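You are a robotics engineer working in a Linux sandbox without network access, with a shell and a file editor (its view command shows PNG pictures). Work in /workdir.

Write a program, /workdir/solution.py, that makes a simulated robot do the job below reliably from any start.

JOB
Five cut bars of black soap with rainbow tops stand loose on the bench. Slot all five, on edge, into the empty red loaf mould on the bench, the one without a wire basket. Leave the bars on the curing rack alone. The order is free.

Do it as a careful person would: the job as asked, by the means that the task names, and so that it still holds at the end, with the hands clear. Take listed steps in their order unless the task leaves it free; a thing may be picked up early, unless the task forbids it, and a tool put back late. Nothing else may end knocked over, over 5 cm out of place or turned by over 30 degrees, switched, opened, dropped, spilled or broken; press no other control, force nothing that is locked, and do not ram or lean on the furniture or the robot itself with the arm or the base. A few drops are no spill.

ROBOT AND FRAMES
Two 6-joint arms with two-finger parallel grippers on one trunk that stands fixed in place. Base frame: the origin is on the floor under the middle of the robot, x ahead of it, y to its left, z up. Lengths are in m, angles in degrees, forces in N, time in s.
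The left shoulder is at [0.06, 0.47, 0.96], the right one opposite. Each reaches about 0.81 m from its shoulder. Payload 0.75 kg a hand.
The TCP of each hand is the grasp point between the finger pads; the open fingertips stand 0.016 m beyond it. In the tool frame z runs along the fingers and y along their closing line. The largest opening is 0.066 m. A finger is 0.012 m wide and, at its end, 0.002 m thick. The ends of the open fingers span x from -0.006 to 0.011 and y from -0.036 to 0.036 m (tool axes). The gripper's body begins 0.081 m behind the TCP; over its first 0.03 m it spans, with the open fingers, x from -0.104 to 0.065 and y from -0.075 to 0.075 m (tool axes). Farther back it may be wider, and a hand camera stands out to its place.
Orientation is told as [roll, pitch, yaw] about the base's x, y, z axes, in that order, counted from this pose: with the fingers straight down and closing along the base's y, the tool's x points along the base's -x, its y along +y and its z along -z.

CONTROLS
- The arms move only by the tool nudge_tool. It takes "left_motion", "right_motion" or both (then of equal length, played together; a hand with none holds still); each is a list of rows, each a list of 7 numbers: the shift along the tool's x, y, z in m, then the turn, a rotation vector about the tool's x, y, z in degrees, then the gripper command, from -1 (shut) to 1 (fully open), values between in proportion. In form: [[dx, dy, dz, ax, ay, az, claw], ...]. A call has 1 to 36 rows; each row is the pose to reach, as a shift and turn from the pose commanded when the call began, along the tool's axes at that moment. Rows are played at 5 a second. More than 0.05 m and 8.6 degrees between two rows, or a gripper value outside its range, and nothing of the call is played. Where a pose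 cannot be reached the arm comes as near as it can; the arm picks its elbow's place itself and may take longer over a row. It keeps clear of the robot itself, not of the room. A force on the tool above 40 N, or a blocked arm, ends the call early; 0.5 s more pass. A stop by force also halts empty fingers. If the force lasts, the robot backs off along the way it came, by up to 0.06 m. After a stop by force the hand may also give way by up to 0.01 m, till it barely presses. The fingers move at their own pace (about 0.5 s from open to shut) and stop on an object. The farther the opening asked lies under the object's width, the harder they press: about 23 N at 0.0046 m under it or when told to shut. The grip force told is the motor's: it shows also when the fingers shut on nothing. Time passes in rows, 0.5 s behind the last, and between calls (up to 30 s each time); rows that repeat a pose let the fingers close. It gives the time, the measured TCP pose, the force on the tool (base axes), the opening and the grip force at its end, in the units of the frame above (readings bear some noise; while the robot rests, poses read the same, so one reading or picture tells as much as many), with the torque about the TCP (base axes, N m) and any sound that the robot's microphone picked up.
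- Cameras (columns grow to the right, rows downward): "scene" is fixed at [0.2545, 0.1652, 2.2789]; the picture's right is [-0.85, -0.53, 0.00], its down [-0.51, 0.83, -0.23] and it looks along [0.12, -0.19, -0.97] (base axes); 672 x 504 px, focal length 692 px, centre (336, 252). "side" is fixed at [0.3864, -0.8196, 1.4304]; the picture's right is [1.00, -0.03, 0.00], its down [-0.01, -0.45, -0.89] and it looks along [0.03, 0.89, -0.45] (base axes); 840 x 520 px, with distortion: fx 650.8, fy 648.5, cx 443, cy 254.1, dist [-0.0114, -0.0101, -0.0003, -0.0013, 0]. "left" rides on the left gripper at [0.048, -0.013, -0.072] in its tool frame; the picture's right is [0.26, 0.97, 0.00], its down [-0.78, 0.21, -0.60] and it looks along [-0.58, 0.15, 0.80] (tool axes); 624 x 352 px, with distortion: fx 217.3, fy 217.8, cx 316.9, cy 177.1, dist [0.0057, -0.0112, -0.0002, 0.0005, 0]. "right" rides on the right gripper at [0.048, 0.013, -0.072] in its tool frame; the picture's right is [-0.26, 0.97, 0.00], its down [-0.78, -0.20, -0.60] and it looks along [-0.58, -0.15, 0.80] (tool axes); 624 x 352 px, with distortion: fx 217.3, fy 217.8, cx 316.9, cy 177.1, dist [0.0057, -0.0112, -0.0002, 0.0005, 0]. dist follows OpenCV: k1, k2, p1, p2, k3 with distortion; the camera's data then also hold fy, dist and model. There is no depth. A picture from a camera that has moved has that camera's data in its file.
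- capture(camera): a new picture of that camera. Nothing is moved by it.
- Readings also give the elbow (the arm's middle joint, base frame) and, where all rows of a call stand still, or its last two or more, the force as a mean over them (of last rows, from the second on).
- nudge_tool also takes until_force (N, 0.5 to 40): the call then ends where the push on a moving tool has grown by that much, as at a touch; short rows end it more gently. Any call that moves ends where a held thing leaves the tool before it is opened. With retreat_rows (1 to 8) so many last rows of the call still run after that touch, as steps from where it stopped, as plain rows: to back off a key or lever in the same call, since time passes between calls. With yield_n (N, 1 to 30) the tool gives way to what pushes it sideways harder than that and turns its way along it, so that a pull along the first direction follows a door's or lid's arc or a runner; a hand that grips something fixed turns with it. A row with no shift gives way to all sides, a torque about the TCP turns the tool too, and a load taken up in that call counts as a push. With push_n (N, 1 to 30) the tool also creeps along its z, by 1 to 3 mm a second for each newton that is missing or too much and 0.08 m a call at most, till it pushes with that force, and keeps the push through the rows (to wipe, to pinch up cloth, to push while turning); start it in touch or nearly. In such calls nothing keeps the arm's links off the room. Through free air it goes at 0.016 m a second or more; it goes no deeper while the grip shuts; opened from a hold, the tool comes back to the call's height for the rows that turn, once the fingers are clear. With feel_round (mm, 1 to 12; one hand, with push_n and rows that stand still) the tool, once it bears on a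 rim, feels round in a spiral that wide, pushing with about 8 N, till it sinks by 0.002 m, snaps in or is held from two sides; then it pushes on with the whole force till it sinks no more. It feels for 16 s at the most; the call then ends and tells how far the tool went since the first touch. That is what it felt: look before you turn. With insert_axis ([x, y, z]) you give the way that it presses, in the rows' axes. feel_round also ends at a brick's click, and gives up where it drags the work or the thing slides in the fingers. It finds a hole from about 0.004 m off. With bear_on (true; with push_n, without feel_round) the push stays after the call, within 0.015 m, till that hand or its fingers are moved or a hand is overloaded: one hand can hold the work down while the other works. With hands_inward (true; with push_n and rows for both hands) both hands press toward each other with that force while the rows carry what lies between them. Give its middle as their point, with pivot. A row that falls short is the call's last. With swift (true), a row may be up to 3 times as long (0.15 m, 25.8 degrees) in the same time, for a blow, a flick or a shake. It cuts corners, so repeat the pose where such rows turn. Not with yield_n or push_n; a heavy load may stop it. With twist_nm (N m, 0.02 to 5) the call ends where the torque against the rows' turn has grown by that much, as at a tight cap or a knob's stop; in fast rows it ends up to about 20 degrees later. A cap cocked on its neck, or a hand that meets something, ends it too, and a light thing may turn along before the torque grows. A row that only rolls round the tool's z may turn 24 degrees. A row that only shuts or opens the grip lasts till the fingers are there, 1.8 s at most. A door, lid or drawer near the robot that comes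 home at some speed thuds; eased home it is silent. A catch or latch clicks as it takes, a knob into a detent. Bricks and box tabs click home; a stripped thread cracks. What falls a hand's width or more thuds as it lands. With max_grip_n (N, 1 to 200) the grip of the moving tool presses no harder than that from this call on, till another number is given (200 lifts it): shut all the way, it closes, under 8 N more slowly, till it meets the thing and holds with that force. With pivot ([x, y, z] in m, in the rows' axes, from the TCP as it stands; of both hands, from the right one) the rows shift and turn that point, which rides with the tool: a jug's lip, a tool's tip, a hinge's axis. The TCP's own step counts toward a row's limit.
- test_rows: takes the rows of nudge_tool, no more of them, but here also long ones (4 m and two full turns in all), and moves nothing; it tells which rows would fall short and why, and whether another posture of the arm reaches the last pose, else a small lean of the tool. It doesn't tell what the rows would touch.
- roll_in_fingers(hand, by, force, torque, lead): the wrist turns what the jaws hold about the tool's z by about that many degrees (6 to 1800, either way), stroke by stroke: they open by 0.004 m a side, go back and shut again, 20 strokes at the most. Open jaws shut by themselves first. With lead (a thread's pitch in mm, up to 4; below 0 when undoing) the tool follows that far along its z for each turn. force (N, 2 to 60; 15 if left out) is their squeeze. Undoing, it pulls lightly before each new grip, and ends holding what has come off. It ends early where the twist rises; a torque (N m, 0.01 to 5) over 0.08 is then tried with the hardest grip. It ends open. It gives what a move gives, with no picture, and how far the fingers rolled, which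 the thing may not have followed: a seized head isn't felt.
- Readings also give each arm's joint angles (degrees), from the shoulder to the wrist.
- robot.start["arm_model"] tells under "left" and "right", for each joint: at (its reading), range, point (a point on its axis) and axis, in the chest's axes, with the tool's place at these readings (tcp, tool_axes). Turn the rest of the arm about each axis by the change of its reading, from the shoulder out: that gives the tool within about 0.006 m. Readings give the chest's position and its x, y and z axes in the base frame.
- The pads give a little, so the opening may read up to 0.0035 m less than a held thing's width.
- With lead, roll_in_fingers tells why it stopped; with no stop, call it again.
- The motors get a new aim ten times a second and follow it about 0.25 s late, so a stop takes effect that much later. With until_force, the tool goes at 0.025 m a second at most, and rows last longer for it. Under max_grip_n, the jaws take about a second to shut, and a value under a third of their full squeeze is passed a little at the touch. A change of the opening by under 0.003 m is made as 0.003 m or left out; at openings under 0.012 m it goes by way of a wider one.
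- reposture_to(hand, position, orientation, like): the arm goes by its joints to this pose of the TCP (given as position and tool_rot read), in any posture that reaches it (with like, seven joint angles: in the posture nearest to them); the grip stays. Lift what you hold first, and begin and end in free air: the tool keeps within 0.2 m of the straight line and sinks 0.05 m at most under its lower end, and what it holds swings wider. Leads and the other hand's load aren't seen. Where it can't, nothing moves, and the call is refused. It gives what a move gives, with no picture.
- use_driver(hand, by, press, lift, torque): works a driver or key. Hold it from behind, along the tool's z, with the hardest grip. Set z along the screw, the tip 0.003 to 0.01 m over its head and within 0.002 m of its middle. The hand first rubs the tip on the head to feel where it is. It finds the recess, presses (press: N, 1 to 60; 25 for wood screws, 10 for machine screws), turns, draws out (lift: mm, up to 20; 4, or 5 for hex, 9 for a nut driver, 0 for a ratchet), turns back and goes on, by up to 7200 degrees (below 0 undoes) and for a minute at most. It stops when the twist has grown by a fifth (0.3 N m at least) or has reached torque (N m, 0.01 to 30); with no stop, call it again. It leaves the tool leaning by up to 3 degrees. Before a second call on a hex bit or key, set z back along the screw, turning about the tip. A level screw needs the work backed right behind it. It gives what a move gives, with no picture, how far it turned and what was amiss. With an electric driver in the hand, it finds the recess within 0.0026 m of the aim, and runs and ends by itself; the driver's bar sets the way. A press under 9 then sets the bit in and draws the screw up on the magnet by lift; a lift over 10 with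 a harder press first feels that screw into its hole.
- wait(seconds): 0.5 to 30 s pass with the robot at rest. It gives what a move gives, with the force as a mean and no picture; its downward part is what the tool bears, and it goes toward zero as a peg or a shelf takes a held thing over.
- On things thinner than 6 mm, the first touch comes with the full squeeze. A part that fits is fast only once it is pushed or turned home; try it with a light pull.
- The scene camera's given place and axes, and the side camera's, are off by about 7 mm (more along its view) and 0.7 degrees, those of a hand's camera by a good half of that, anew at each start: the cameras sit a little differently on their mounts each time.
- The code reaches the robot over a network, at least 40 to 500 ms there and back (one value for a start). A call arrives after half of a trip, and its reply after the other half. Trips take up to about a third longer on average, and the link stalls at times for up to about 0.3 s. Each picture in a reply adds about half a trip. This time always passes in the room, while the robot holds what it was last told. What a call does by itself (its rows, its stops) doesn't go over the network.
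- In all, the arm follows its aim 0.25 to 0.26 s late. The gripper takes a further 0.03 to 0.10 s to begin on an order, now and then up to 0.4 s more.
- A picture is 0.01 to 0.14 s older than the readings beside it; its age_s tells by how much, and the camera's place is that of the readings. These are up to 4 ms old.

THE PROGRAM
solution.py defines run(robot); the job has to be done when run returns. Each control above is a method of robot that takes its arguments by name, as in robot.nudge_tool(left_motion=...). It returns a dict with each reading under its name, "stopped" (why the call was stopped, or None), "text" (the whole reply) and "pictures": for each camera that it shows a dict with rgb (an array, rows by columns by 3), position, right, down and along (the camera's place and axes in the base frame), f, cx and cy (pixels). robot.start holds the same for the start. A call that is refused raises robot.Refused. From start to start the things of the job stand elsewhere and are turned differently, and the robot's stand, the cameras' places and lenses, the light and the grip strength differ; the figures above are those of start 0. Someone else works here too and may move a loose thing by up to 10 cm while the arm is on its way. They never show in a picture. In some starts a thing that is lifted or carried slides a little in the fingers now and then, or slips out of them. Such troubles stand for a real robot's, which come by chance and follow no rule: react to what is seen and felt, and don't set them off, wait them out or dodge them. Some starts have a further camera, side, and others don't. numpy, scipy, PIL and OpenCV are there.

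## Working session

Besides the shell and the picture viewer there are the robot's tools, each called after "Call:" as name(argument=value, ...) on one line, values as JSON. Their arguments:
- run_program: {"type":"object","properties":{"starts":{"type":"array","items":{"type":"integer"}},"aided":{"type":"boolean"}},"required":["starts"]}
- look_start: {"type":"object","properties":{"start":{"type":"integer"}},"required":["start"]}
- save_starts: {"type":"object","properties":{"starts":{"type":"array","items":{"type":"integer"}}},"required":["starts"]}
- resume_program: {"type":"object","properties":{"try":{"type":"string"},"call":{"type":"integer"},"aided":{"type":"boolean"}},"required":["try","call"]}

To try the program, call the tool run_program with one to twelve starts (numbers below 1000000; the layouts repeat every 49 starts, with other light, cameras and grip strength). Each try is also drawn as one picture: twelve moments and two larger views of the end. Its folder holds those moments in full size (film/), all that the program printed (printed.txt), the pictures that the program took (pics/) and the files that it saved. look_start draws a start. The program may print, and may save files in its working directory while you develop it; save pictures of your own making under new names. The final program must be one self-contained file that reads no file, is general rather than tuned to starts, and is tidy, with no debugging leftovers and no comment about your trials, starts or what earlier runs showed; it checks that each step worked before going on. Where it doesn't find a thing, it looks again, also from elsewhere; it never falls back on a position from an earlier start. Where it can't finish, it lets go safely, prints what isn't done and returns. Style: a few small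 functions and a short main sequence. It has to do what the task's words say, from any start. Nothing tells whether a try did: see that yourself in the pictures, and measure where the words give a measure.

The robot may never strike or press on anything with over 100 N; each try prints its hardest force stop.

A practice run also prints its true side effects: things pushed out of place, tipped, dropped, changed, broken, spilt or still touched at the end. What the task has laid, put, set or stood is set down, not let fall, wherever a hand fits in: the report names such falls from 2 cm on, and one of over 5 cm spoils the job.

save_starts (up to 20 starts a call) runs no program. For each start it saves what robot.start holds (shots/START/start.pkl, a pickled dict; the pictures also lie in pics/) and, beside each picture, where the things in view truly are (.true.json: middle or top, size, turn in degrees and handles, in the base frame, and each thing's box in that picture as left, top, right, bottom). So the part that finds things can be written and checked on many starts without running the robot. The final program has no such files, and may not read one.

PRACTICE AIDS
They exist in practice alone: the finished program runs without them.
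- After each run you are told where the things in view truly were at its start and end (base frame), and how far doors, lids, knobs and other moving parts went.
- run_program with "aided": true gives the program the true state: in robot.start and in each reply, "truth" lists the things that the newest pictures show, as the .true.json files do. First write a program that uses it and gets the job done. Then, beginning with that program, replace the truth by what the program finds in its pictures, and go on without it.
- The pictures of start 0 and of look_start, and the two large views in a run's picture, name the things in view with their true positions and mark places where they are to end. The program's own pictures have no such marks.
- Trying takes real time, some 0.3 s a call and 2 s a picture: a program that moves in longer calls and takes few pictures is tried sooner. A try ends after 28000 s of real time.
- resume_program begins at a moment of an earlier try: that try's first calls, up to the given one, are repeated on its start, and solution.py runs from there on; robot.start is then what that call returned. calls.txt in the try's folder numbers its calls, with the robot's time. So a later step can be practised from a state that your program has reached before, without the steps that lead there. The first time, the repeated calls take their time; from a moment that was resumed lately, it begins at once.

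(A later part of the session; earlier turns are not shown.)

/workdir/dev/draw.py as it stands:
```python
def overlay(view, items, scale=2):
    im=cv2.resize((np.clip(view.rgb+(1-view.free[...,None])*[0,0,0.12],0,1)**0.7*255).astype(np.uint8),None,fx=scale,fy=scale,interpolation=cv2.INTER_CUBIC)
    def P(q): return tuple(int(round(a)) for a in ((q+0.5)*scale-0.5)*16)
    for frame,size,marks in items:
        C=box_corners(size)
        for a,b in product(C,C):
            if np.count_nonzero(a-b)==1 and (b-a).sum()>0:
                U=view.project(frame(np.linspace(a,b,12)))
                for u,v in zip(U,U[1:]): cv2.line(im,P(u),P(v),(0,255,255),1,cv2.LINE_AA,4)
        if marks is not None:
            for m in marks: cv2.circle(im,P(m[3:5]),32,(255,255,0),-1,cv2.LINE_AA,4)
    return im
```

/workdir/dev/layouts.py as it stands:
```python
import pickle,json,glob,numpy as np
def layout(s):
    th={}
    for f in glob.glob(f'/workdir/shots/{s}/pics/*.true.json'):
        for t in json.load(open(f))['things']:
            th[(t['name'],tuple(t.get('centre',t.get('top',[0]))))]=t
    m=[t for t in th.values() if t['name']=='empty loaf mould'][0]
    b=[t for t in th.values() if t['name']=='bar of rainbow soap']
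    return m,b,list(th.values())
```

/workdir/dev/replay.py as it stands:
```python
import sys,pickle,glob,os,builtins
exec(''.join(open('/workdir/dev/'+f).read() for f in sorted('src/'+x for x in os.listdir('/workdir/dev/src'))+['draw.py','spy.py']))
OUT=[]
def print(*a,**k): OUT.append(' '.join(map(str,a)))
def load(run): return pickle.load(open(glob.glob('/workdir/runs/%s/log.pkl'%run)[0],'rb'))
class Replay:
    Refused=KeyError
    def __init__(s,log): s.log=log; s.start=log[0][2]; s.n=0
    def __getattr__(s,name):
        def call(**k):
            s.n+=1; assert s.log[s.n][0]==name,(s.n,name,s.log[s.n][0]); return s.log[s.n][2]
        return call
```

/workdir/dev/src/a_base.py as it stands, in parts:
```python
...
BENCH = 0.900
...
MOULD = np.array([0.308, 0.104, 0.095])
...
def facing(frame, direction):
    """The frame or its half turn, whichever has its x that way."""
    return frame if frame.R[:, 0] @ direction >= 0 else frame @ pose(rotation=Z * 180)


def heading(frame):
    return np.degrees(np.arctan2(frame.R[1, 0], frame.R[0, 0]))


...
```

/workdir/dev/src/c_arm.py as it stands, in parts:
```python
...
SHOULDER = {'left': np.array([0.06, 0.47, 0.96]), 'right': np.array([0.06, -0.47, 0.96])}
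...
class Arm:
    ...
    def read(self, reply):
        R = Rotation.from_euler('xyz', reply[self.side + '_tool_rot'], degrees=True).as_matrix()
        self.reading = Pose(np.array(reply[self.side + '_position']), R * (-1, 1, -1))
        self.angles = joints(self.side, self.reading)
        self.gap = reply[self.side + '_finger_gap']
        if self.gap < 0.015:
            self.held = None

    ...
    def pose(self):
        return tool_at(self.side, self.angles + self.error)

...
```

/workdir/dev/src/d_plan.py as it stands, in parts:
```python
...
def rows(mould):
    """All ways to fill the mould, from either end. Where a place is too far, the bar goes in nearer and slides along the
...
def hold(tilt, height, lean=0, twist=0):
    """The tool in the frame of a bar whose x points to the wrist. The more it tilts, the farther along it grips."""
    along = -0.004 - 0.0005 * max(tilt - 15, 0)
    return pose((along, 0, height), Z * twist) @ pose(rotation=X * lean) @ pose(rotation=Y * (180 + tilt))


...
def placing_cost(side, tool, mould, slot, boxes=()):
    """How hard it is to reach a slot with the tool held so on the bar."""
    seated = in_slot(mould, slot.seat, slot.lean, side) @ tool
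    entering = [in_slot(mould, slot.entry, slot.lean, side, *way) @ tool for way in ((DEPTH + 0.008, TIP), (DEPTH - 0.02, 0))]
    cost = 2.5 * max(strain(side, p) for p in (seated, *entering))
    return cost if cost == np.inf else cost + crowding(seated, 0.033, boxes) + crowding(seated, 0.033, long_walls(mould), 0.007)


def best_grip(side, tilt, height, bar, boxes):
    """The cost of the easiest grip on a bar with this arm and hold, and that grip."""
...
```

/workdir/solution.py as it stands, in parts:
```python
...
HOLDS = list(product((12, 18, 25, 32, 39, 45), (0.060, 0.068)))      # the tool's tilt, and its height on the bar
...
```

```bash
cd /workdir/dev; cat > t_rel.py <<'EOF'
exec(open('/workdir/dev/replay.py').read())
from layouts import layout
np.set_printoptions(suppress=True,linewidth=200,precision=1)
P=builtins.print
ways=list(product(SHOULDER,HOLDS))
for s in map(int,sys.argv[1:]):
    m,b,_=layout(s); mould=facing(pose((*m['centre'][:2],BENCH),Z*m['yaw']),X); bars=[pose((*t['centre'][:2],BENCH),Z*t['yaw']) for t in b]
    P('layout',s,m['centre'][:2],round(heading(mould)),[t['centre'][:2] for t in b])
    later=np.array([[best_grip(side,*held,bar,[(mould,MOULD)])[0] for side,held in ways] for bar in bars])
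    P('  grip l',later[:,:12].min(1),'r',later[:,12:].min(1))
    for row in rows(mould)[:5]:
        pl=np.array([[placing_cost(side,hold(*held),row.mould,slot) for side,held in ways] for slot in row.slots])
        P('  row',row.cost,'l',pl[:,:12].min(1),'r',pl[:,12:].min(1))
EOF
python3 t_rel.py 7 10 34 43 0
```

```text
layout 7 [0.362, 0.094] -15 [[0.33, 0.389], [0.25, -0.118], [0.381, 0.257], [0.361, -0.166], [0.353, -0.053]]
  grip l [ 0.2  3.6  0.2 18.9  6.8] r [inf 0.2 inf 0.2 0.3]
  row 1.5 l [0.1 0.  0.  0.  0. ] r [23.3  9.8  4.8 11.4  inf]
  row 2.5 l [0. 0. 0. 0. 0.] r [13.5  6.2  5.8 21.   inf]
  row 3.5 l [0. 0. 0. 0. 0.] r [11.3 11.3 18.2  inf  inf]
  row 5 l [0. 0. 0. 0. 0.] r [16.3 16.3 18.2  inf  inf]
  row 6.5 l [0. 0. 0. 0. 0.] r [inf inf inf inf inf]
layout 10 [0.416, 0.056] -20 [[0.363, 0.241], [0.349, -0.222], [0.486, 0.233], [0.417, -0.114], [0.502, -0.166]]
  grip l [  0.2   inf   0.2 388.2   inf] r [inf 0.2 inf 0.2 1.1]
  row 1.5 l [inf 6.2 0.  0.  0. ] r [20.7  8.   2.9  7.2 23.8]
  row 2.5 l [14.8  0.7  0.   0.   0. ] r [11.2  4.5  3.3 14.2 23.8]
  row 3.5 l [0.1 0.  0.  0.  0. ] r [ 9.5  9.5 13.1  inf 23.8]
  row 5 l [0. 0. 0. 0. 0.] r [12.9 12.9 13.1  inf 23.8]
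  row 6.5 l [0. 0. 0. 0. 0.] r [ inf  inf  inf  inf 23.8]
layout 34 [0.485, 0.1] 0 [[0.364, 0.201], [0.417, -0.175], [0.496, 0.32], [0.445, -0.051], [0.548, -0.025]]
  grip l [1.4 inf 0.2 7.5 inf] r [inf 0.2 inf 0.3 4. ]
  row 1.5 l [35.4  3.3  0.   0.   0. ] r [ inf  inf  inf  inf 25.4]
  row 2.5 l [8.7 0.4 0.  0.  0. ] r [ inf  inf  inf  inf 25.4]
  row 3.5 l [0.1 0.1 0.  0.  0. ] r [ inf  inf  inf 40.9 25.4]
  row 5 l [0. 0. 0. 0. 0.] r [ inf  inf  inf 40.9 25.4]
  row 6.5 l [0. 0. 0. 0. 0.] r [41.3 41.3 41.3 40.9 25.4]
layout 43 [0.481, 0.096] 10 [[0.312, 0.323], [0.433, -0.054], [0.411, 0.289], [0.367, -0.214], [0.544, -0.253]]
  grip l [ 0.2 16.4  0.2  inf  inf] r [inf 0.2 inf 0.2 1. ]
  row 1.5 l [10.   0.2  0.   0.   0. ] r [ inf  inf  inf  inf 19.8]
  row 2.5 l [1.4 0.  0.  0.  0. ] r [ inf  inf  inf  inf 19.8]
  row 3.5 l [0. 0. 0. 0. 0.] r [ inf  inf  inf 36.2 19.8]
  row 5 l [0. 0. 0. 0. 0.] r [ inf  inf  inf 36.2 19.8]
  row 6.5 l [0. 0. 0. 0. 0.] r [42.9 42.9 42.9 36.2 19.8]
layout 0 [0.499, -0.043] 3 [[0.428, 0.269], [0.425, -0.18], [0.432, 0.138], [0.441, -0.327], [0.578, -0.286]]
  grip l [0.2 inf 0.3 inf inf] r [inf 0.2 inf 0.2 1.1]
  row 1.5 l [ inf  inf  inf 15.   2.3] r [inf inf  6.  0.  0.]
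  row 2.5 l [ inf  inf 34.9  9.3  2.3] r [ inf 17.3  1.4  0.   0. ]
  row 3.5 l [ inf  inf 25.6 11.5  2.3] r [11.5  8.8  0.6  0.   0. ]
  row 5 l [26.3 26.3 25.6 11.5  2.3] r [0.8 0.8 0.6 0.  0. ]
  row 6.5 l [11.5 11.5 11.5 11.5  2.3] r [0. 0. 0. 0. 0.]
```

```bash
cd /workdir/dev; ls; wc -l src/*; cat src/a_base.py src/b_vision.py
```

```text
build.sh
cal.pkl
col.py
dims.py
draw.py
e1.py
e2.py
e3.py
e4.py
e5.py
e6.py
e7.py
exp.sh
lagdata.py
lay.py
layouts.py
lib0.py
m.py
mk_set.py
mk_trk.py
mont.py
reach.py
replay.py
show.py
sm.py
spy.py
src
src_v1
src_v2
src_v3
src_v4
t_cal.py
t_cal2.py
t_cal3.py
t_edge.py
t_f.py
t_fing.py
t_hand.py
t_lag.py
t_lag2.py
t_lag3.py
t_log.py
t_map.py
t_plan.py
t_refit.py
t_rel.py
t_scene.py
t_st.py
t_st2.py
t_take.py
t_tau.py
t_trk.py
t_vp.py
t_wrist.py
vis0.py
x_b.py
x_cal.py
x_g.py
x_head.py
x_lag.py
x_look.py
x_roll.py
x_settle.py
x_slip.py
x_t.py
x_topple.py
   96 src/a_base.py
  207 src/b_vision.py
  253 src/c_arm.py
  139 src/d_plan.py
  295 src/e_steps.py
  990 total
"""Slot five bars of soap, crosswise and on edge, into the empty loaf mould."""
from collections import namedtuple
from contextlib import suppress
from itertools import product

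import cv2
import numpy as np
from scipy.ndimage import map_coordinates
from scipy.optimize import least_squares, linear_sum_assignment, minimize
from scipy.spatial.transform import Rotation

COUNT = 5
BENCH = 0.900
WORKPLACE = (0.42, 0), (0.33, 0.6)               # its middle and half its size
BAR = np.array([0.088, 0.026, 0.065])            # the black body; frames lie in the middle of the foot
BAR_BOX = np.array([0.088, 0.026, 0.073])        # with its ridges
RIDGE_X = (np.arange(6) - 2.5) * 0.0142
RIDGE_Z = 0.068
RIDGE_HUES = (44, 7, -7, 249, 223, 132)
NOT_RED = (0, 3, 4, 5)                           # the ridges that stand out against the mould
MOULD = np.array([0.308, 0.104, 0.095])
HOLLOW = np.array([0.296, 0.089, 0.095])
FLOOR = 0.006
DEPTH = MOULD[2] - FLOOR
X, Y, Z = np.eye(3)


class Setback(Exception):
    """A step hasn't worked."""


def expect(condition, otherwise):
    if not condition:
        raise Setback(otherwise)


# ---------------------------------------------------------------- geometry

def unit(v):
    return v / np.linalg.norm(v)


def turn(vector):
    """Rotation matrix of a rotation vector in degrees."""
    return Rotation.from_rotvec(vector, degrees=True).as_matrix()


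def turn_vector(R):
    return Rotation.from_matrix(R).as_rotvec(degrees=True)


class Pose(namedtuple('Pose', 'p R')):
    """A frame: its origin and, as columns, its axes."""

    def __matmul__(self, other):
        return Pose(self.p + self.R @ other.p, self.R @ other.R)

    def __call__(self, points):
        return self.p + np.asarray(points) @ self.R.T

    def __add__(self, shift):
        return Pose(self.p + shift, self.R)

    def inverse(self):
        return Pose(-self.R.T @ self.p, self.R.T)


def pose(p=(0, 0, 0), rotation=(0, 0, 0)):
    return Pose(np.array(p, float), turn(np.array(rotation, float)))


def box_corners(size):
    return np.array(list(product((-.5, .5), (-.5, .5), (0, 1)))) * size


def facing(frame, direction):
    """The frame or its half turn, whichever has its x that way."""
    return frame if frame.R[:, 0] @ direction >= 0 else frame @ pose(rotation=Z * 180)


def heading(frame):
    return np.degrees(np.arctan2(frame.R[1, 0], frame.R[0, 0]))


def upright(frame, height):
    """The frame stood straight, about the point at that height."""
    return pose(frame(Z * height) - Z * height, Z * heading(frame))


def apart(a, b):
    return np.linalg.norm((a.p - b.p)[:2])


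def align(a, b):
    """The least rotation that takes direction a to b."""
    return Rotation.align_vectors([b], [a])[0].as_matrix()


# ---------------------------------------------------------------- seeing

class View:
    """A white-balanced picture with its camera."""

    def __init__(self, picture):
        self.data = picture
        self.camera = Pose(np.array(picture['position']),
                           Rotation.from_matrix(np.array([picture[k] for k in ('right', 'down', 'along')]).T).as_matrix())
        rgb = picture['rgb'].astype(np.float32) / 255
        top, low = rgb.max(2), rgb.min(2)
        grey = rgb[(low > 0.65 * top) & (top > 0.15) & (top < 0.97)]
        if len(grey) > 500:
            rgb = rgb / np.median(grey / grey.mean(1, keepdims=True), axis=0)
        self.rgb = rgb
        self.hue, self.saturation, self.value = cv2.split(cv2.cvtColor(rgb, cv2.COLOR_RGB2HSV))
        self.ridges = [self.colour(hue, spread, 0.07) for hue, spread in zip(RIDGE_HUES, (17, 12, 12, 18, 16, 35))]
        r, g, b = cv2.split(cv2.GaussianBlur(rgb, (0, 0), 0.8))
        self.red = np.clip((r - g - abs(b - g - 0.2 * (r - g))) / (r + g + 0.05) * 8 - 0.3, 0, 1)
        self.dark = -cv2.GaussianBlur(rgb.min(2), (0, 0), 0.7)
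        self.tints = np.log(np.array([r, g, b]) + 0.04)
        self.tints -= self.tints.mean(0)
        self.free = np.ones_like(self.red)

    def colour(self, hue, spread, darkest):
        """How much each pixel shows this hue, from 0 to 1."""
        off = (self.hue - hue + 180) % 360 - 180
        return (np.exp(-(off / spread) ** 4) * np.clip((self.saturation - 0.2) / 0.15, 0, 1)
                * np.clip(2 * self.value / darkest - 1, 0, 1))

    def project(self, points):
        d = self.data
        seen = self.camera.inverse()(points)
        x, y = np.moveaxis(np.clip(seen[..., :2] / np.maximum(seen[..., 2:], 1e-3), -9, 9), -1, 0)
        k1, k2, p1, p2, k3 = d.get('dist', np.zeros(5))
        r = np.minimum(x * x + y * y, 3)
        gain = 1 + r * (k1 + r * (k2 + r * k3))
        return np.stack([d['f'] * (x * gain + 2 * p1 * x * y + p2 * (r + 2 * x * x)) + d['cx'],
                         d.get('fy', d['f']) * (y * gain + 2 * p2 * x * y + p1 * (r + 2 * y * y)) + d['cy']], -1) - 0.5

    def hide(self, corners):
        """Rule out what lies behind a convex thing."""
        outline = cv2.convexHull(self.project(corners).astype(np.int32))
        cv2.fillConvexPoly(self.free, outline, 0)
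        cv2.polylines(self.free, [outline], True, 0, 16)

    def shows(self, pixels, margin=2):
        return np.all((pixels > margin) & (pixels < np.array(self.value.shape[::-1]) - 1 - margin), axis=-1)


def sample(image, pixels):
    return map_coordinates(image, [pixels[..., 1], pixels[..., 0]], order=1)


def flat_grid(centre, half, height, step):
    """Points of a level plane round a centre; rows run along x."""
    xs, ys = (c + np.arange(-h, h + step / 2, step) for c, h in zip(centre, half))
    return np.stack(np.meshgrid(xs, ys, [height], indexing='ij'), -1)[:, :, 0]


def shifted(image, by):
    return cv2.warpAffine(image, np.float32([[1, 0, -by[1]], [0, 1, -by[0]]]), image.shape[::-1])


def find_rainbows(view, centre, half, step=0.002, least=0.86):
    """Bars round a centre, best first, by their six ridges in the order of the rainbow."""
    grid = flat_grid(centre, half, BENCH + RIDGE_Z, step)
    pixels = view.project(grid)
    maps = [np.sqrt(cv2.GaussianBlur(sample(c, pixels), (0, 0), 0.0035 / step)) for c in view.ridges]
    yaws = np.arange(0, 360, 4)
    scores = np.array([sum(shifted(m, turn(Z * yaw)[:, 0] * x / step) for m, x in zip(maps, RIDGE_X)) / 6 for yaw in yaws])
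    best, bars = scores.max(0), []
    while best.max() > least:
        i, j = np.unravel_index(best.argmax(), best.shape)
        bar = pose(grid[i, j] - Z * RIDGE_Z, Z * yaws[scores[:, i, j].argmax()])
        bars.append(fit_ridges(view, bar, (0.01, 0.01, 0), (0, 0, 20)))
        best[np.all(abs(bar.inverse()(grid)[..., :2]) < (0.06, 0.024), axis=-1)] = 0
    return bars


def find_red_box(view, centre, half, yaws, step=0.004):
    """The place and turn at which the mould's outline covers the most red, and how well it does."""
    grid = flat_grid(centre, np.add(half, 0.18), BENCH + MOULD[2], step)
    plain = np.clip(view.rgb.min(2) / 0.15 - 1, 0, 1) * (1 - view.red)
    evidence = sample((view.red - plain) * view.free, view.project(grid))
    patch = flat_grid((0, 0), (0.18, 0.18), 0, step)
    found = []
    for yaw in yaws:
        out = (abs(patch @ turn(Z * yaw))[..., :2] - MOULD[:2] / 2).max(-1)
        kernel = np.clip(-out / step, -1, 1) * np.where(out < -0.02, 0.3, out < 0.02)
        scores = cv2.matchTemplate(evidence, np.float32(kernel / abs(kernel).sum()), cv2.TM_CCORR)
        place = np.unravel_index(scores.argmax(), scores.shape)
        found.append((scores.max(), yaw, grid[tuple(np.add(place, len(patch) // 2))]))
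    score, yaw, top = max(found, key=lambda f: f[0])
    return pose(top - Z * MOULD[2], Z * yaw), score


def box_edges(size, eye):
    """The edges that outline a box seen from a point: start, end, outward direction."""
    edges = []
    corners = box_corners(size)
    middle = corners.mean(0)
    for a, b in product(corners, corners):
        if np.count_nonzero(a - b) == 1 and (b - a).sum() > 0:
            out = np.sign(a - middle) * (a == b)
            if sorted((out * (eye - a))[out != 0] > 0) == [False, True]:
                edges.append((a, b, out))
    return edges


def edge_marks(view, frame, edges, feature, inside, reach, spacing):
    """Where a feature drops most steeply across each edge, within a reach in pixels.

    Marks are rows of model point (3), pixel (2) and the direction in the picture that counts (2)."""
    marks = [np.zeros((0, 7))]
    steps = np.arange(-reach - 1, reach + 1.1, 0.25)
    for a, b, out in edges:
        points = np.linspace(a, b, int(np.linalg.norm(b - a) / spacing) + 3)[1:-1]
        pixels = view.project(frame(points))
        normal = (view.project(frame(points + (b - a) * 0.01)) - pixels) @ [[0, 1], [-1, 0]]
        normal *= np.sign((normal * (view.project(frame(points + out * 0.001)) - pixels)).sum(1, keepdims=True))
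        normal /= np.linalg.norm(normal, axis=1, keepdims=True) + 1e-9
        line = pixels[:, None] + normal[:, None] * steps[:, None]
        drop = (sample(feature, line - normal[:, None]) - sample(feature, line + normal[:, None]))
        drop *= sample(inside, line - 2 * normal[:, None]) * sample(view.free, line) * view.shows(line, 3)
        peak = drop.argmax(1)
        good = (drop.max(1) > 0.035) & (abs(steps[peak]) <= reach) & (sample(view.free, pixels) > 0.9)
        marks.append(np.column_stack([points, pixels + normal * steps[peak, None], normal])[good])
    return np.vstack(marks)


def ridge_marks(view, bar):
    """Marks at the middles of a bar's ridges."""
    marks = [np.zeros((0, 7))]
    for k in NOT_RED:
        grid = flat_grid((RIDGE_X[k], 0), (0.012, 0.02), RIDGE_Z, 0.0005)
        weight = sample(view.ridges[k], view.project(bar(grid))) ** 2
        if weight.mean() > 0.04:
            middle = view.project(bar(np.tensordot(weight, grid) / weight.sum()))
            marks += [[RIDGE_X[k], 0, RIDGE_Z, *middle, *direction] for direction in np.eye(2)]
    return np.vstack(marks)


def fit(view, guess, marks_at, reaches, shift, tilt):
    """Move a frame onto its marks. It may be off by about shift (m) and tilt (degrees)."""
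    def moved(x):
        return Pose(guess.p + x[:3] * shift, turn(x[3:] * tilt) @ guess.R)

    def misses(x):
        return ((view.project(moved(x)(marks[:, :3])) - marks[:, 3:5]) * marks[:, 5:]).sum(1)

    x = np.zeros(6)
    for reach in reaches:
        marks = marks_at(moved(x), reach)
        for scale in np.array([1, 0.5, 0.3, 0.3]) * reach:
            miss = misses(x)
            J = np.array([misses(x + d) - miss for d in np.eye(6) * 1e-3]).T / 1e-3
            weight = (3 / reach) / (1 + (miss / scale) ** 2) ** 2
            x -= np.linalg.solve(J.T * weight @ J + np.eye(6), J.T * weight @ miss + x)
    return moved(x), marks[abs(misses(x)) < max(1.5, reaches[-1] / 2)]


def fit_ridges(view, guess, shift, tilt):
    return fit(view, guess, lambda bar, _: ridge_marks(view, bar), (3, 3, 3), shift, tilt)[0]


def fit_mould(view, guess, reaches, shift, tilt):
    feature = cv2.GaussianBlur(view.rgb[..., 0] - view.rgb[..., 1], (0, 0), 0.7)
    coarse = cv2.GaussianBlur(view.red, (0, 0), 1.5)

    def marks_at(mould, reach):
        edges = box_edges(MOULD, mould.inverse()(view.camera.p))
        return edge_marks(view, mould, edges, coarse if reach > 3 else feature, view.red, reach, 0.005)

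    return fit(view, guess, marks_at, reaches, shift, tilt)


def find_mould(view):
    mould, score = find_red_box(view, WORKPLACE[0], (0.25, 0.4), np.arange(-90, 90, 4))
    return fit_mould(view, mould, (10, 6, 4), (0.03, 0.03, 0), (0, 0, 8))[0] if score > 0.35 else None


def fit_bar(view, guess, reaches, shift, tilt):
    inside = np.clip(2 + view.dark / 0.25, 0, 1)

    def marks_at(bar, reach):
        edges = [(a, b, out) for a, b, out in box_edges(BAR, bar.inverse()(view.camera.p)) if out[2] <= 0 or out[0]]
        return np.vstack([ridge_marks(view, bar), edge_marks(view, bar, edges, view.dark, inside, reach, 0.004)])

    return fit(view, guess, marks_at, reaches, shift, tilt)


def imprint(view, bar):
    """How the colour changes along a bar's top, whatever the light."""
    pixels = view.project(bar(flat_grid((0, 0), (0.046, 0.01), RIDGE_Z, 0.001)))
    colour = np.dstack([sample(tint, pixels) for tint in view.tints])
    change = np.diff(cv2.GaussianBlur(colour, (0, 0), 1.5, sigmaY=1), axis=0)
    change /= np.sqrt(cv2.GaussianBlur((change ** 2).sum(-1), (0, 0), 4) + 0.001)[..., None]
    return change.ravel() / (np.linalg.norm(change) + 1e-6)


def is_bare(view, place):
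    """Whether only the pale bench shows where a bar would stand."""
    pixels = view.project(place(flat_grid((0, 0), (0.055, 0.025), 0, 0.003)))
    return np.mean((sample(view.saturation, pixels) > 0.3) | (sample(view.value, pixels) < 0.1)) < 0.03
```

```bash
cd /workdir/dev; cat src/c_arm.py src/d_plan.py
```

```text
# ---------------------------------------------------------------- the arms

SHOULDER = {'left': np.array([0.06, 0.47, 0.96]), 'right': np.array([0.06, -0.47, 0.96])}
UPPER_ARM, FOREARM, HAND = 0.3059, 0.300, 0.1997
JOINT_RANGE = np.array([[-170, -85, 3, -170, -100, -173], [170, 78, 160, 170, 124, 173]])
JOINT_DOUBT = np.array([1.2, 0.7, 0.7, 2.5, 2.5, 2.5])      # degrees by which the readings may be off
FRICTION = np.array([0.12, 0.1, 0.41, 0.14, 0.19, 0.16])     # degrees by which a joint trails its command
SAG = np.array([0, 3.8, 1.0, 4.5, 3.7, 0])                  # and sinks, for each metre of the hand's leverage
OPEN = 0.066
CLEAR = 0.12                # a height over the bench that clears the mould and the bars
# The two edges of an open finger that its camera sees against the background: start, end, outward direction.
FINGER_EDGES = np.array([[(0.0100, 0.0336, 0.012), (0.0166, 0.0475, -0.02), (1, 1, 0)],
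                         [(-0.0006, 0.0324, 0.012), (-0.0116, 0.0353, -0.02), (-1, -1, 0)]])


def joints(side, tool):
    """Angles from the shoulder to the wrist that put the tool there, or nearest to it."""
    wrist = tool.p - HAND * tool.R[:, 2] - SHOULDER[side]
    d = min(np.linalg.norm(wrist), UPPER_ARM + FOREARM - 0.002)
    heading, slope = np.arctan2(wrist[1], wrist[0]), np.arctan2(np.hypot(*wrist[:2]), wrist[2])
    upper = slope - np.arccos((UPPER_ARM ** 2 + d * d - FOREARM ** 2) / (2 * UPPER_ARM * d))
    fore = slope + np.arccos((FOREARM ** 2 + d * d - UPPER_ARM ** 2) / (2 * FOREARM * d))
    hand = Rotation.from_euler('ZY', [heading, fore]).inv() * Rotation.from_matrix(tool.R)
    return np.degrees([heading, upper, fore - upper, *hand.as_euler('ZYZ')])


def tool_at(side, q):
    upper, fore = (Rotation.from_euler('ZY', [q[0], a], degrees=True).as_matrix() for a in (q[1], q[1] + q[2]))
    R = fore @ Rotation.from_euler('ZYZ', q[3:], degrees=True).as_matrix()
    return Pose(SHOULDER[side] + UPPER_ARM * upper[:, 2] + FOREARM * fore[:, 2] + HAND * R[:, 2], R)


def stretch(side, tool):
    return np.linalg.norm(tool.p - HAND * tool.R[:, 2] - SHOULDER[side])


def within_reach(side, tool, most=0.55):
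    """The pose, drawn level towards the shoulder as far as need be."""
    inward = unit((SHOULDER[side] - tool.p + HAND * tool.R[:, 2]) * (1, 1, 0))
    return next((tool + inward * d for d in np.arange(0, 0.3, 0.002) if stretch(side, tool + inward * d) < most), tool)


def lag(side, q, way):
    """How far from their commands the joints come to rest after turning this way."""
    heights = np.array([tool_at(side, q + d)(Z * -0.1)[2] for d in np.eye(7, 6)])
    lever = np.degrees(heights[6] - heights[:6])
    shoulder = np.eye(6)[1]
    return SAG * lever - 0.38 * shoulder - way * (FRICTION + 2.2 * shoulder * abs(lever))


def stairs(at, step, way):
    """A step of the joints in parts, each with the ways in which they turn.

    In a nearly straight arm, the friction of shoulder and elbow reads as a great force while they turn opposite ways.
    So there they take turns, the one that lifts first."""
    if at[2] + min(step[2], 0) > 45 or way[1] == way[2]:
        return [(step, way)]
    senses = sorted(set(way[1:3][step[1:3] != 0])) or [way[1]]
    count = int(min(abs(step[1]), abs(step[2]) / 2)) + 1
    parts = []
    for sense in senses:
        ways = np.r_[way[0], sense, sense, way[3:]]
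        share = np.where(np.isin(range(6), (1, 2)), way == sense, 1 / len(senses))
        parts += [(0 * step, ways), (share * step / count, ways)]
    return parts * count


def line(a, b, step, angle=4):
    """Poses from a to b, without a."""
    rotation = turn_vector(b.R @ a.R.T)
    n = int(max(np.linalg.norm(b.p - a.p) / step, np.linalg.norm(rotation) / angle)) + 1
    return [Pose(a.p + (b.p - a.p) * t, turn(rotation * t) @ a.R) for t in np.arange(1, n + 1) / n]


def finger_corners(gap):
    """The two fingers, each as the corners of a wedge in the tool frame."""
    wedge = [(x, gap / 2 + y, z) for xs, ys, z in (((-0.002, 0.011), (0, 0.003), 0.016), ((-0.029, 0.025), (0.007, 0.030), -0.047))
             for x in xs for y in ys]
    return [np.array(wedge) * (1, sign, 1) for sign in (1, -1)]


def hand_points(gap):
    """Points all over the fingers, the rail and the cameras' housings."""
    fingers = [np.linspace(f[:4], f[4:], 12).reshape(-1, 3) for f in finger_corners(gap)]
    rail = list(product((-0.022, 0.018), np.linspace(-0.075, 0.075, 9), [-0.074]))
    housings = [(x, y, z) for x, z in ((-0.04, -0.085), (-0.07, -0.1), (-0.103, -0.094), (-0.118, -0.118), (0.06, -0.075))
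                for y in (-0.024, 0, 0.024)]
    return np.vstack([*fingers, rail, housings])


class Arm:
    """One arm. It makes up for its joints' friction and for what their readings are off by."""

    def __init__(self, robot, side):
        self.robot, self.side = robot, side
        self.error, self.bias, self.way = np.zeros((3, 6))
        self.claw, self.held, self.imprint = 1.0, None, None
        self.read(robot.start)
        self.eye = self.reading.inverse() @ View(robot.start['pictures'][side]).camera
        self.rest(robot.start)

    def read(self, reply):
        R = Rotation.from_euler('xyz', reply[self.side + '_tool_rot'], degrees=True).as_matrix()
        self.reading = Pose(np.array(reply[self.side + '_position']), R * (-1, 1, -1))
        self.angles = joints(self.side, self.reading)
        self.gap = reply[self.side + '_finger_gap']
        if self.gap < 0.015:
            self.held = None

    def rest(self, reply):
        """Command the arm to where it is, so that the pose from which its rows count is known."""
        self.read(reply)
        self.aim = self.reading
        with suppress(self.robot.Refused):
            self.read(self.robot.reposture_to(hand=self.side, position=reply[self.side + '_position'],
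                                              orientation=reply[self.side + '_tool_rot'],
                                              like=reply[self.side + '_joint angles']))

    @property
    def pose(self):
        return tool_at(self.side, self.angles + self.error)

    @property
    def grip(self):
        """The tool in the frame of the held bar, whose x points to the wrist."""
        expect(self.held, 'the bar has slipped out')
        return facing(self.held, -X).inverse()

    def play(self, aims, **options):
        """Run through these commanded poses; False if the arm was stopped or fell short."""
        for first in range(0, len(aims), 20):
            part = aims[first:first + 20]
            steps = [self.aim.inverse() @ aim for aim in part]
            rows = [[*s.p.tolist(), *turn_vector(s.R).tolist(), self.claw] for s in steps]
            reply = self.robot.nudge_tool(**{self.side + '_motion': rows}, **options)
            if reply['stopped'] or 'out of reach' in reply['text']:
                self.rest(reply)
                return False
            self.read(reply)
            self.aim = part[-1]
        return True

    def follow(self, path, learn=0.3):
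        """Run through joint angles, each joint led by what it lags in the way that it turns."""
        at, aims = self.angles, [self.aim]
        for goal in path - self.error:
            step = np.where(abs(goal - at) > 0.1, goal - at, 0)
            for part, self.way in stairs(at, step, np.where(step, np.sign(step), self.way)):
                at = at + part
                command = (at - lag(self.side, at, self.way) - self.bias).clip(*JOINT_RANGE)
                aims += line(aims[-1], tool_at(self.side, command), 0.045, 8)
        done = self.play(aims[1:] + aims[-1:])
        if done:
            self.bias += learn * np.clip(self.angles - at, -1, 1)
        return done

    def move(self, *goals, step=0.03, **options):
        """Straight from goal to goal."""
        poses = [self.pose]
        for goal in goals:
            poses += line(poses[-1], goal, step)
        return self.follow(np.array([joints(self.side, p) for p in poses[1:]]), **options)

    def headroom(self, tool):
        """How high the lowest point of the hand and its load would be over the bench."""
        load = [self.held(box_corners(BAR))] if self.held else []
        return tool(np.vstack([hand_points(self.gap), *load]))[:, 2].min() - BENCH

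    def rise(self):
        """Up and out of everything on the bench."""
        start = self.pose
        for most in np.maximum(stretch(self.side, start), (0.58, 0.58, 0, 0, 0)):
            lack = CLEAR - self.headroom(self.pose)
            if lack < 0.008:
                return
            heights = self.pose.p[2] - start.p[2] + lack * np.array([0.3, 0.6, 1])
            self.move(*(within_reach(self.side, start + Z * h, most) for h in heights), step=0.02, learn=0)
        raise Setback('the hand does not come up')

    def swing(self, goal):
        """By the joints, so that the wrist never winds past its stop, and in an arch over the things on the bench."""
        for _ in range(3):
            self.rise()
            if self.angles[2] < 45:
                self.move(within_reach(self.side, self.pose))
            a, b = self.angles + self.error, joints(self.side, goal)
            t = np.linspace(0, 1, int(np.linalg.norm((b - a) * (1.2, 1.2, 1, 0.9, 0.9, 0.9)) / 6) + 2)
            for arch in range(0, 30, 3):
                path = a + np.outer(t, b - a) - np.outer(arch * np.sqrt(abs(np.sin(np.pi * t))), np.eye(6)[1])
                heights = [self.headroom(tool_at(self.side, q)) for q in path]
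                if min(heights) >= min(heights[0], heights[-1], 0.145) - 0.001:
                    break
            if self.follow(path[1:]):
                return
        raise Setback('the arm is held up')

    def park(self):
        """Out to the side, clear of the bench and of the view from above."""
        self.swing(tool_at(self.side, [70 * np.sign(SHOULDER[self.side][1]), -5, 85, 0, 92, np.clip(self.angles[5], -160, 160)]))

    def fingers(self, gap, **options):
        self.claw = 2 * gap / OPEN - 1
        return self.play([self.aim] * 3, **options)

    def look(self):
        view = View(self.robot.capture(camera=self.side)['pictures'][self.side])
        view.camera = self.pose @ self.eye
        for corners in finger_corners(self.gap):
            view.hide(self.pose(corners))
        return view

    def find_fingers(self, views):
        """Work out how the camera sits from the open fingers' outlines in pictures that it took."""
        view = View(views[-1].data)
        view.camera = self.eye
        dark = np.min([v.dark for v in views], axis=0)
        edges = [edge * (1, sign, 1) for edge in FINGER_EDGES for sign in (1, -1)]
        fingers, marks = fit(view, pose(), lambda f, reach: edge_marks(view, f, edges, dark, view.free, reach, 0.003),
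                             (14, 8, 4, 2), 0.003, 0.3)
        print('   fingers', self.side, fmt(fingers), len(marks))  #D
        if len(marks) > 25:
            self.eye = fingers.inverse() @ self.eye

    def take(self, bar):
        """Note how a bar lies in the fingers that have just shut on it."""
        view, held = self.look(), self.pose.inverse() @ bar
        held = Pose(np.zeros(3), align(held.R[:, 1], Y * np.sign(held.R[1, 1]))) @ held
        bar, marks = fit_bar(view, self.pose @ (held + -Y * held.p[1]), (8, 5, 3, 2), 0.003, 0.3)
        self.held, self.imprint = self.pose.inverse() @ bar, imprint(view, bar)
        shot('take', view, [(bar, BAR, marks)])  #D

    def track(self):
        """Look, and follow the held bar as it slides and turns between the pads."""
        expect(self.held, 'the bar has slipped out')
        view, tool = self.look(), self.pose

        def slid(x):
            return pose((x[0] / 1000, 0, x[1] / 1000), Y * x[2]) @ self.held

        def mismatch(x):
            return 1 - imprint(view, tool @ slid(x)) @ self.imprint

        start = min(product(range(-14, 15, 2), range(-8, 17, 4), range(-42, 43, 6)), key=mismatch)
        best = minimize(mismatch, start, method='Nelder-Mead',
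                        options=dict(initial_simplex=start + 2 * np.eye(4, 3), xatol=0.05, fatol=1e-4))
        print('      track', np.round(best.x, 1), round(best.fun, 2), 'gap', self.gap)  #D
        if best.fun >= 0.5: shot('untracked', view, [])  #D
        expect(best.fun < 0.5, 'the bar does not show in the fingers')
        self.held = slid(best.x)
        view.hide((tool @ self.held)(box_corners(BAR_BOX + Y * 0.002)))
        return view


# ---------------------------------------------------------------- planning

TIP = 11                    # degrees by which one end of a bar leads into the mould
PLAY, PUSH = 0.009, 0.007    # how far from its wall that end comes down, and how far it is then led past it
# Ways to fill the mould: a cost, each bar's lean away from the one before, their spacing, and the farthest place of entry.
ROWS = ((1.5, 6, 0.047, 0.1), (2.5, 10, 0.041, 0.1), (3.5, 14, 0.036, 0.025), (5, 14, 0.036, -0.011), (6.5, 14, 0.036, -0.047))
HOLDS = list(product((12, 18, 25, 32, 39, 45), (0.060, 0.068)))      # the tool's tilt, and its height on the bar
RELAY = 6                   # the cost of first setting a bar down elsewhere

Grip = namedtuple('Grip', 'side way tool gap')
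Slot = namedtuple('Slot', 'entry seat lean spacing')
Row = namedtuple('Row', 'cost mould slots')


def rows(mould):
    """All ways to fill the mould, from either end. Where a place is too far, the bar goes in nearer and slides along the
    floor, pushing those before it."""
    found = []
    for half, (cost, lean, spacing, farthest) in product((0, 180), ROWS):
        slots = [Slot(min(p, farthest), min(p, farthest + spacing), lean, spacing) for p in spacing * np.arange(3, -1, -1) - 0.047]
        turned = mould @ pose(rotation=Z * half)
        found.append(Row(cost + (turned.R[0, 0] < -0.5), turned, slots + [Slot(-0.096, -0.096, 3, 0.049)]))
    return found


def clearance(points, boxes):
    least = 1.0
    for frame, size in boxes:
        out = abs(frame.inverse()(points) - Z * size[2] / 2) - size / 2
        least = min(least, (np.linalg.norm(np.maximum(out, 0), axis=1) + np.minimum(out.max(1), 0)).min())
    return least


def long_walls(mould):
    thickness = (MOULD[1] - HOLLOW[1]) / 2
    return [(mould @ pose(Y * sign * (HOLLOW[1] + thickness) / 2), np.array([MOULD[0], thickness, MOULD[2]])) for sign in (1, -1)]


def crowding(tool, gap, boxes, room=0.010):
    left = clearance(tool(hand_points(gap)), boxes)
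    return (max(room - left, 0) / 0.006) ** 2 + (max(0.002 - left, 0) / 0.002) ** 2


def strain(side, tool):
    """0 for an easy pose, above 1 for a hard one, infinite beyond the arm's range."""
    d = stretch(side, tool)
    if d > 0.6:
        return np.inf
    bend, roll = abs(joints(side, tool)[4:])
    if bend > 123 or roll > 172:
        return np.inf
    return (np.maximum([(d - 0.53) / 0.028, (bend - 108) / 7, (30 - bend) / 10, (roll - 155) / 8], 0) ** 3).sum()


def hold(tilt, height, lean=0, twist=0):
    """The tool in the frame of a bar whose x points to the wrist. The more it tilts, the farther along it grips."""
    along = -0.004 - 0.0005 * max(tilt - 15, 0)
    return pose((along, 0, height), Z * twist) @ pose(rotation=X * lean) @ pose(rotation=Y * (180 + tilt))


def in_slot(mould, along, lean, side, height=0.0, tip=0.0, play=0.0005):
    """A bar in its slot, its x to the wrist. The end on that side, which tips down, is this high over the floor
    and has this much play to its wall."""
    frame = facing(mould @ pose((along, 0, FLOOR), Z * 90), SHOULDER[side] - mould.p)
    away = np.sign(frame.R[:, 1] @ mould.R[:, 0])
    R = turn(Y * tip) @ turn(X * lean * away)
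    corner = np.array([1, -away, 0]) * BAR / 2
    return frame @ Pose(np.array([HOLLOW[1] / 2 - play, corner[1], height]) - R @ corner, R)


def drawn_back(tool, way, point):
    """The tool shifted that way until its camera sees the point beyond the fingers."""
    normal = tool.R @ unit(X + 0.16 * Z)
    return tool + way * max((point - tool((0.048, 0, -0.072))) @ normal / (way @ normal), 0)


def placing_cost(side, tool, mould, slot, boxes=()):
    """How hard it is to reach a slot with the tool held so on the bar."""
    seated = in_slot(mould, slot.seat, slot.lean, side) @ tool
    entering = [in_slot(mould, slot.entry, slot.lean, side, *way) @ tool for way in ((DEPTH + 0.008, TIP), (DEPTH - 0.02, 0))]
    cost = 2.5 * max(strain(side, p) for p in (seated, *entering))
    return cost if cost == np.inf else cost + crowding(seated, 0.033, boxes) + crowding(seated, 0.033, long_walls(mould), 0.007)


def best_grip(side, tilt, height, bar, boxes):
    """The cost of the easiest grip on a bar with this arm and hold, and that grip."""
    best = (np.inf, None)
    for lean, twist, way in product((0, 8, -8, 16, -16), (0, 12, -12), (bar.R[:, 0], -bar.R[:, 0])):
        cost = ((tilt - 26) / 16) ** 2 + (height - 0.06) * 90 + (lean / 9) ** 2 + abs(twist) / 15
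        if cost < best[0]:
            tool = hold(tilt, height, lean, twist)
            cost += strain(side, facing(bar, way) @ tool + Z * 0.025)
        if cost < best[0]:
            for spare in (0, 0.007, 0.02):
                gap = 0.035 + 0.0002 * (abs(lean) + abs(twist)) + spare
                total = cost + crowding(facing(bar, way) @ tool, gap, boxes) + 0.004 / (spare + 0.004)
                best = min(best, (total, Grip(side, way, tool, gap)), key=lambda b: b[0])
    return best


def plan(bench, choices):
    """Of these rows of slots the easiest to fill, the bar and grip to begin with, and whether it goes straight in."""
    bars, ways = bench.bars, list(product(SHOULDER, HOLDS))
    now = [[best_grip(side, *held, bar, bench.solids(but=bar)) for side, held in ways] for bar in bars]
    later = np.array([[best_grip(side, *held, bar, [(bench.mould, MOULD)])[0] for side, held in ways] for bar in bars])
    grip_costs = np.array([[cost for cost, _ in grips] for grips in now]) + [bench.mishaps[side] for side, _ in ways]
    plans = []
    for row in choices:
        first = grip_costs + [[placing_cost(side, hold(*held), row.mould, row.slots[0], bench.solids(but=bar)[1:])
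                               for side, held in ways] for bar in bars]
        placing = np.array([[placing_cost(side, hold(*held), row.mould, slot) for side, held in ways] for slot in row.slots])
        direct = np.array([first, *(later + placing[1:, None])]).min(2)
        relayed = RELAY * (1 + bench.relays) + np.minimum(grip_costs.min(1) + placing.min(1, keepdims=True), 1000)
        costs = np.minimum(direct, relayed)
        slot_order, bar_order = linear_sum_assignment(costs[:len(bars)])
        k = bar_order[0]
        straight = direct[0, k] < relayed[0, k]
        grip = now[k][(first if straight else grip_costs)[k].argmin()][1]
        plans.append((row.cost + costs[slot_order, bar_order].sum(), row, bars[k], grip, straight))
    return min(plans, key=lambda p: p[0])[1:]


def spare_place(side, tool, bench, slot):
    """A bare place on the bench for the bar in the hand, from which it's easy to take it to its slot."""
    boxes = bench.solids()
    takers = sorted((placing_cost(s, hold(*held), bench.mould, slot), s, held) for s, held in product(SHOULDER, HOLDS[4:10:2]))[:3]
    best = (np.inf, None)
    for x, y, yaw in product(bench.front + np.arange(0.03, 0.22, 0.025), np.arange(-0.3, 0.31, 0.025), range(0, 360, 20)):
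        place = pose((x, y, BENCH), Z * yaw)
        foot = place(flat_grid((0, 0), BAR[:2] / 2, 0, 0.0125).reshape(-1, 3))
        cost = strain(side, place @ tool + Z * 0.025) + 0.02 / (x - bench.front)
        if cost < best[0] and foot[:, 0].min() > bench.front and clearance(foot, boxes) > 0.03:
            again = [(more, s, place @ pose(rotation=Z * half) @ hold(*held)) for more, s, held in takers for half in (0, 180)]
            cost += min(min(more + strain(s, t + Z * 0.025), 50) + crowding(t, 0.05, boxes, 0.02) for more, s, t in again)
            cost += crowding(place @ tool, 0.04, boxes, 0.025) + 20 * (not is_bare(bench.view, place))
            best = min(best, (cost, place), key=lambda b: b[0])
    return best[1]
```

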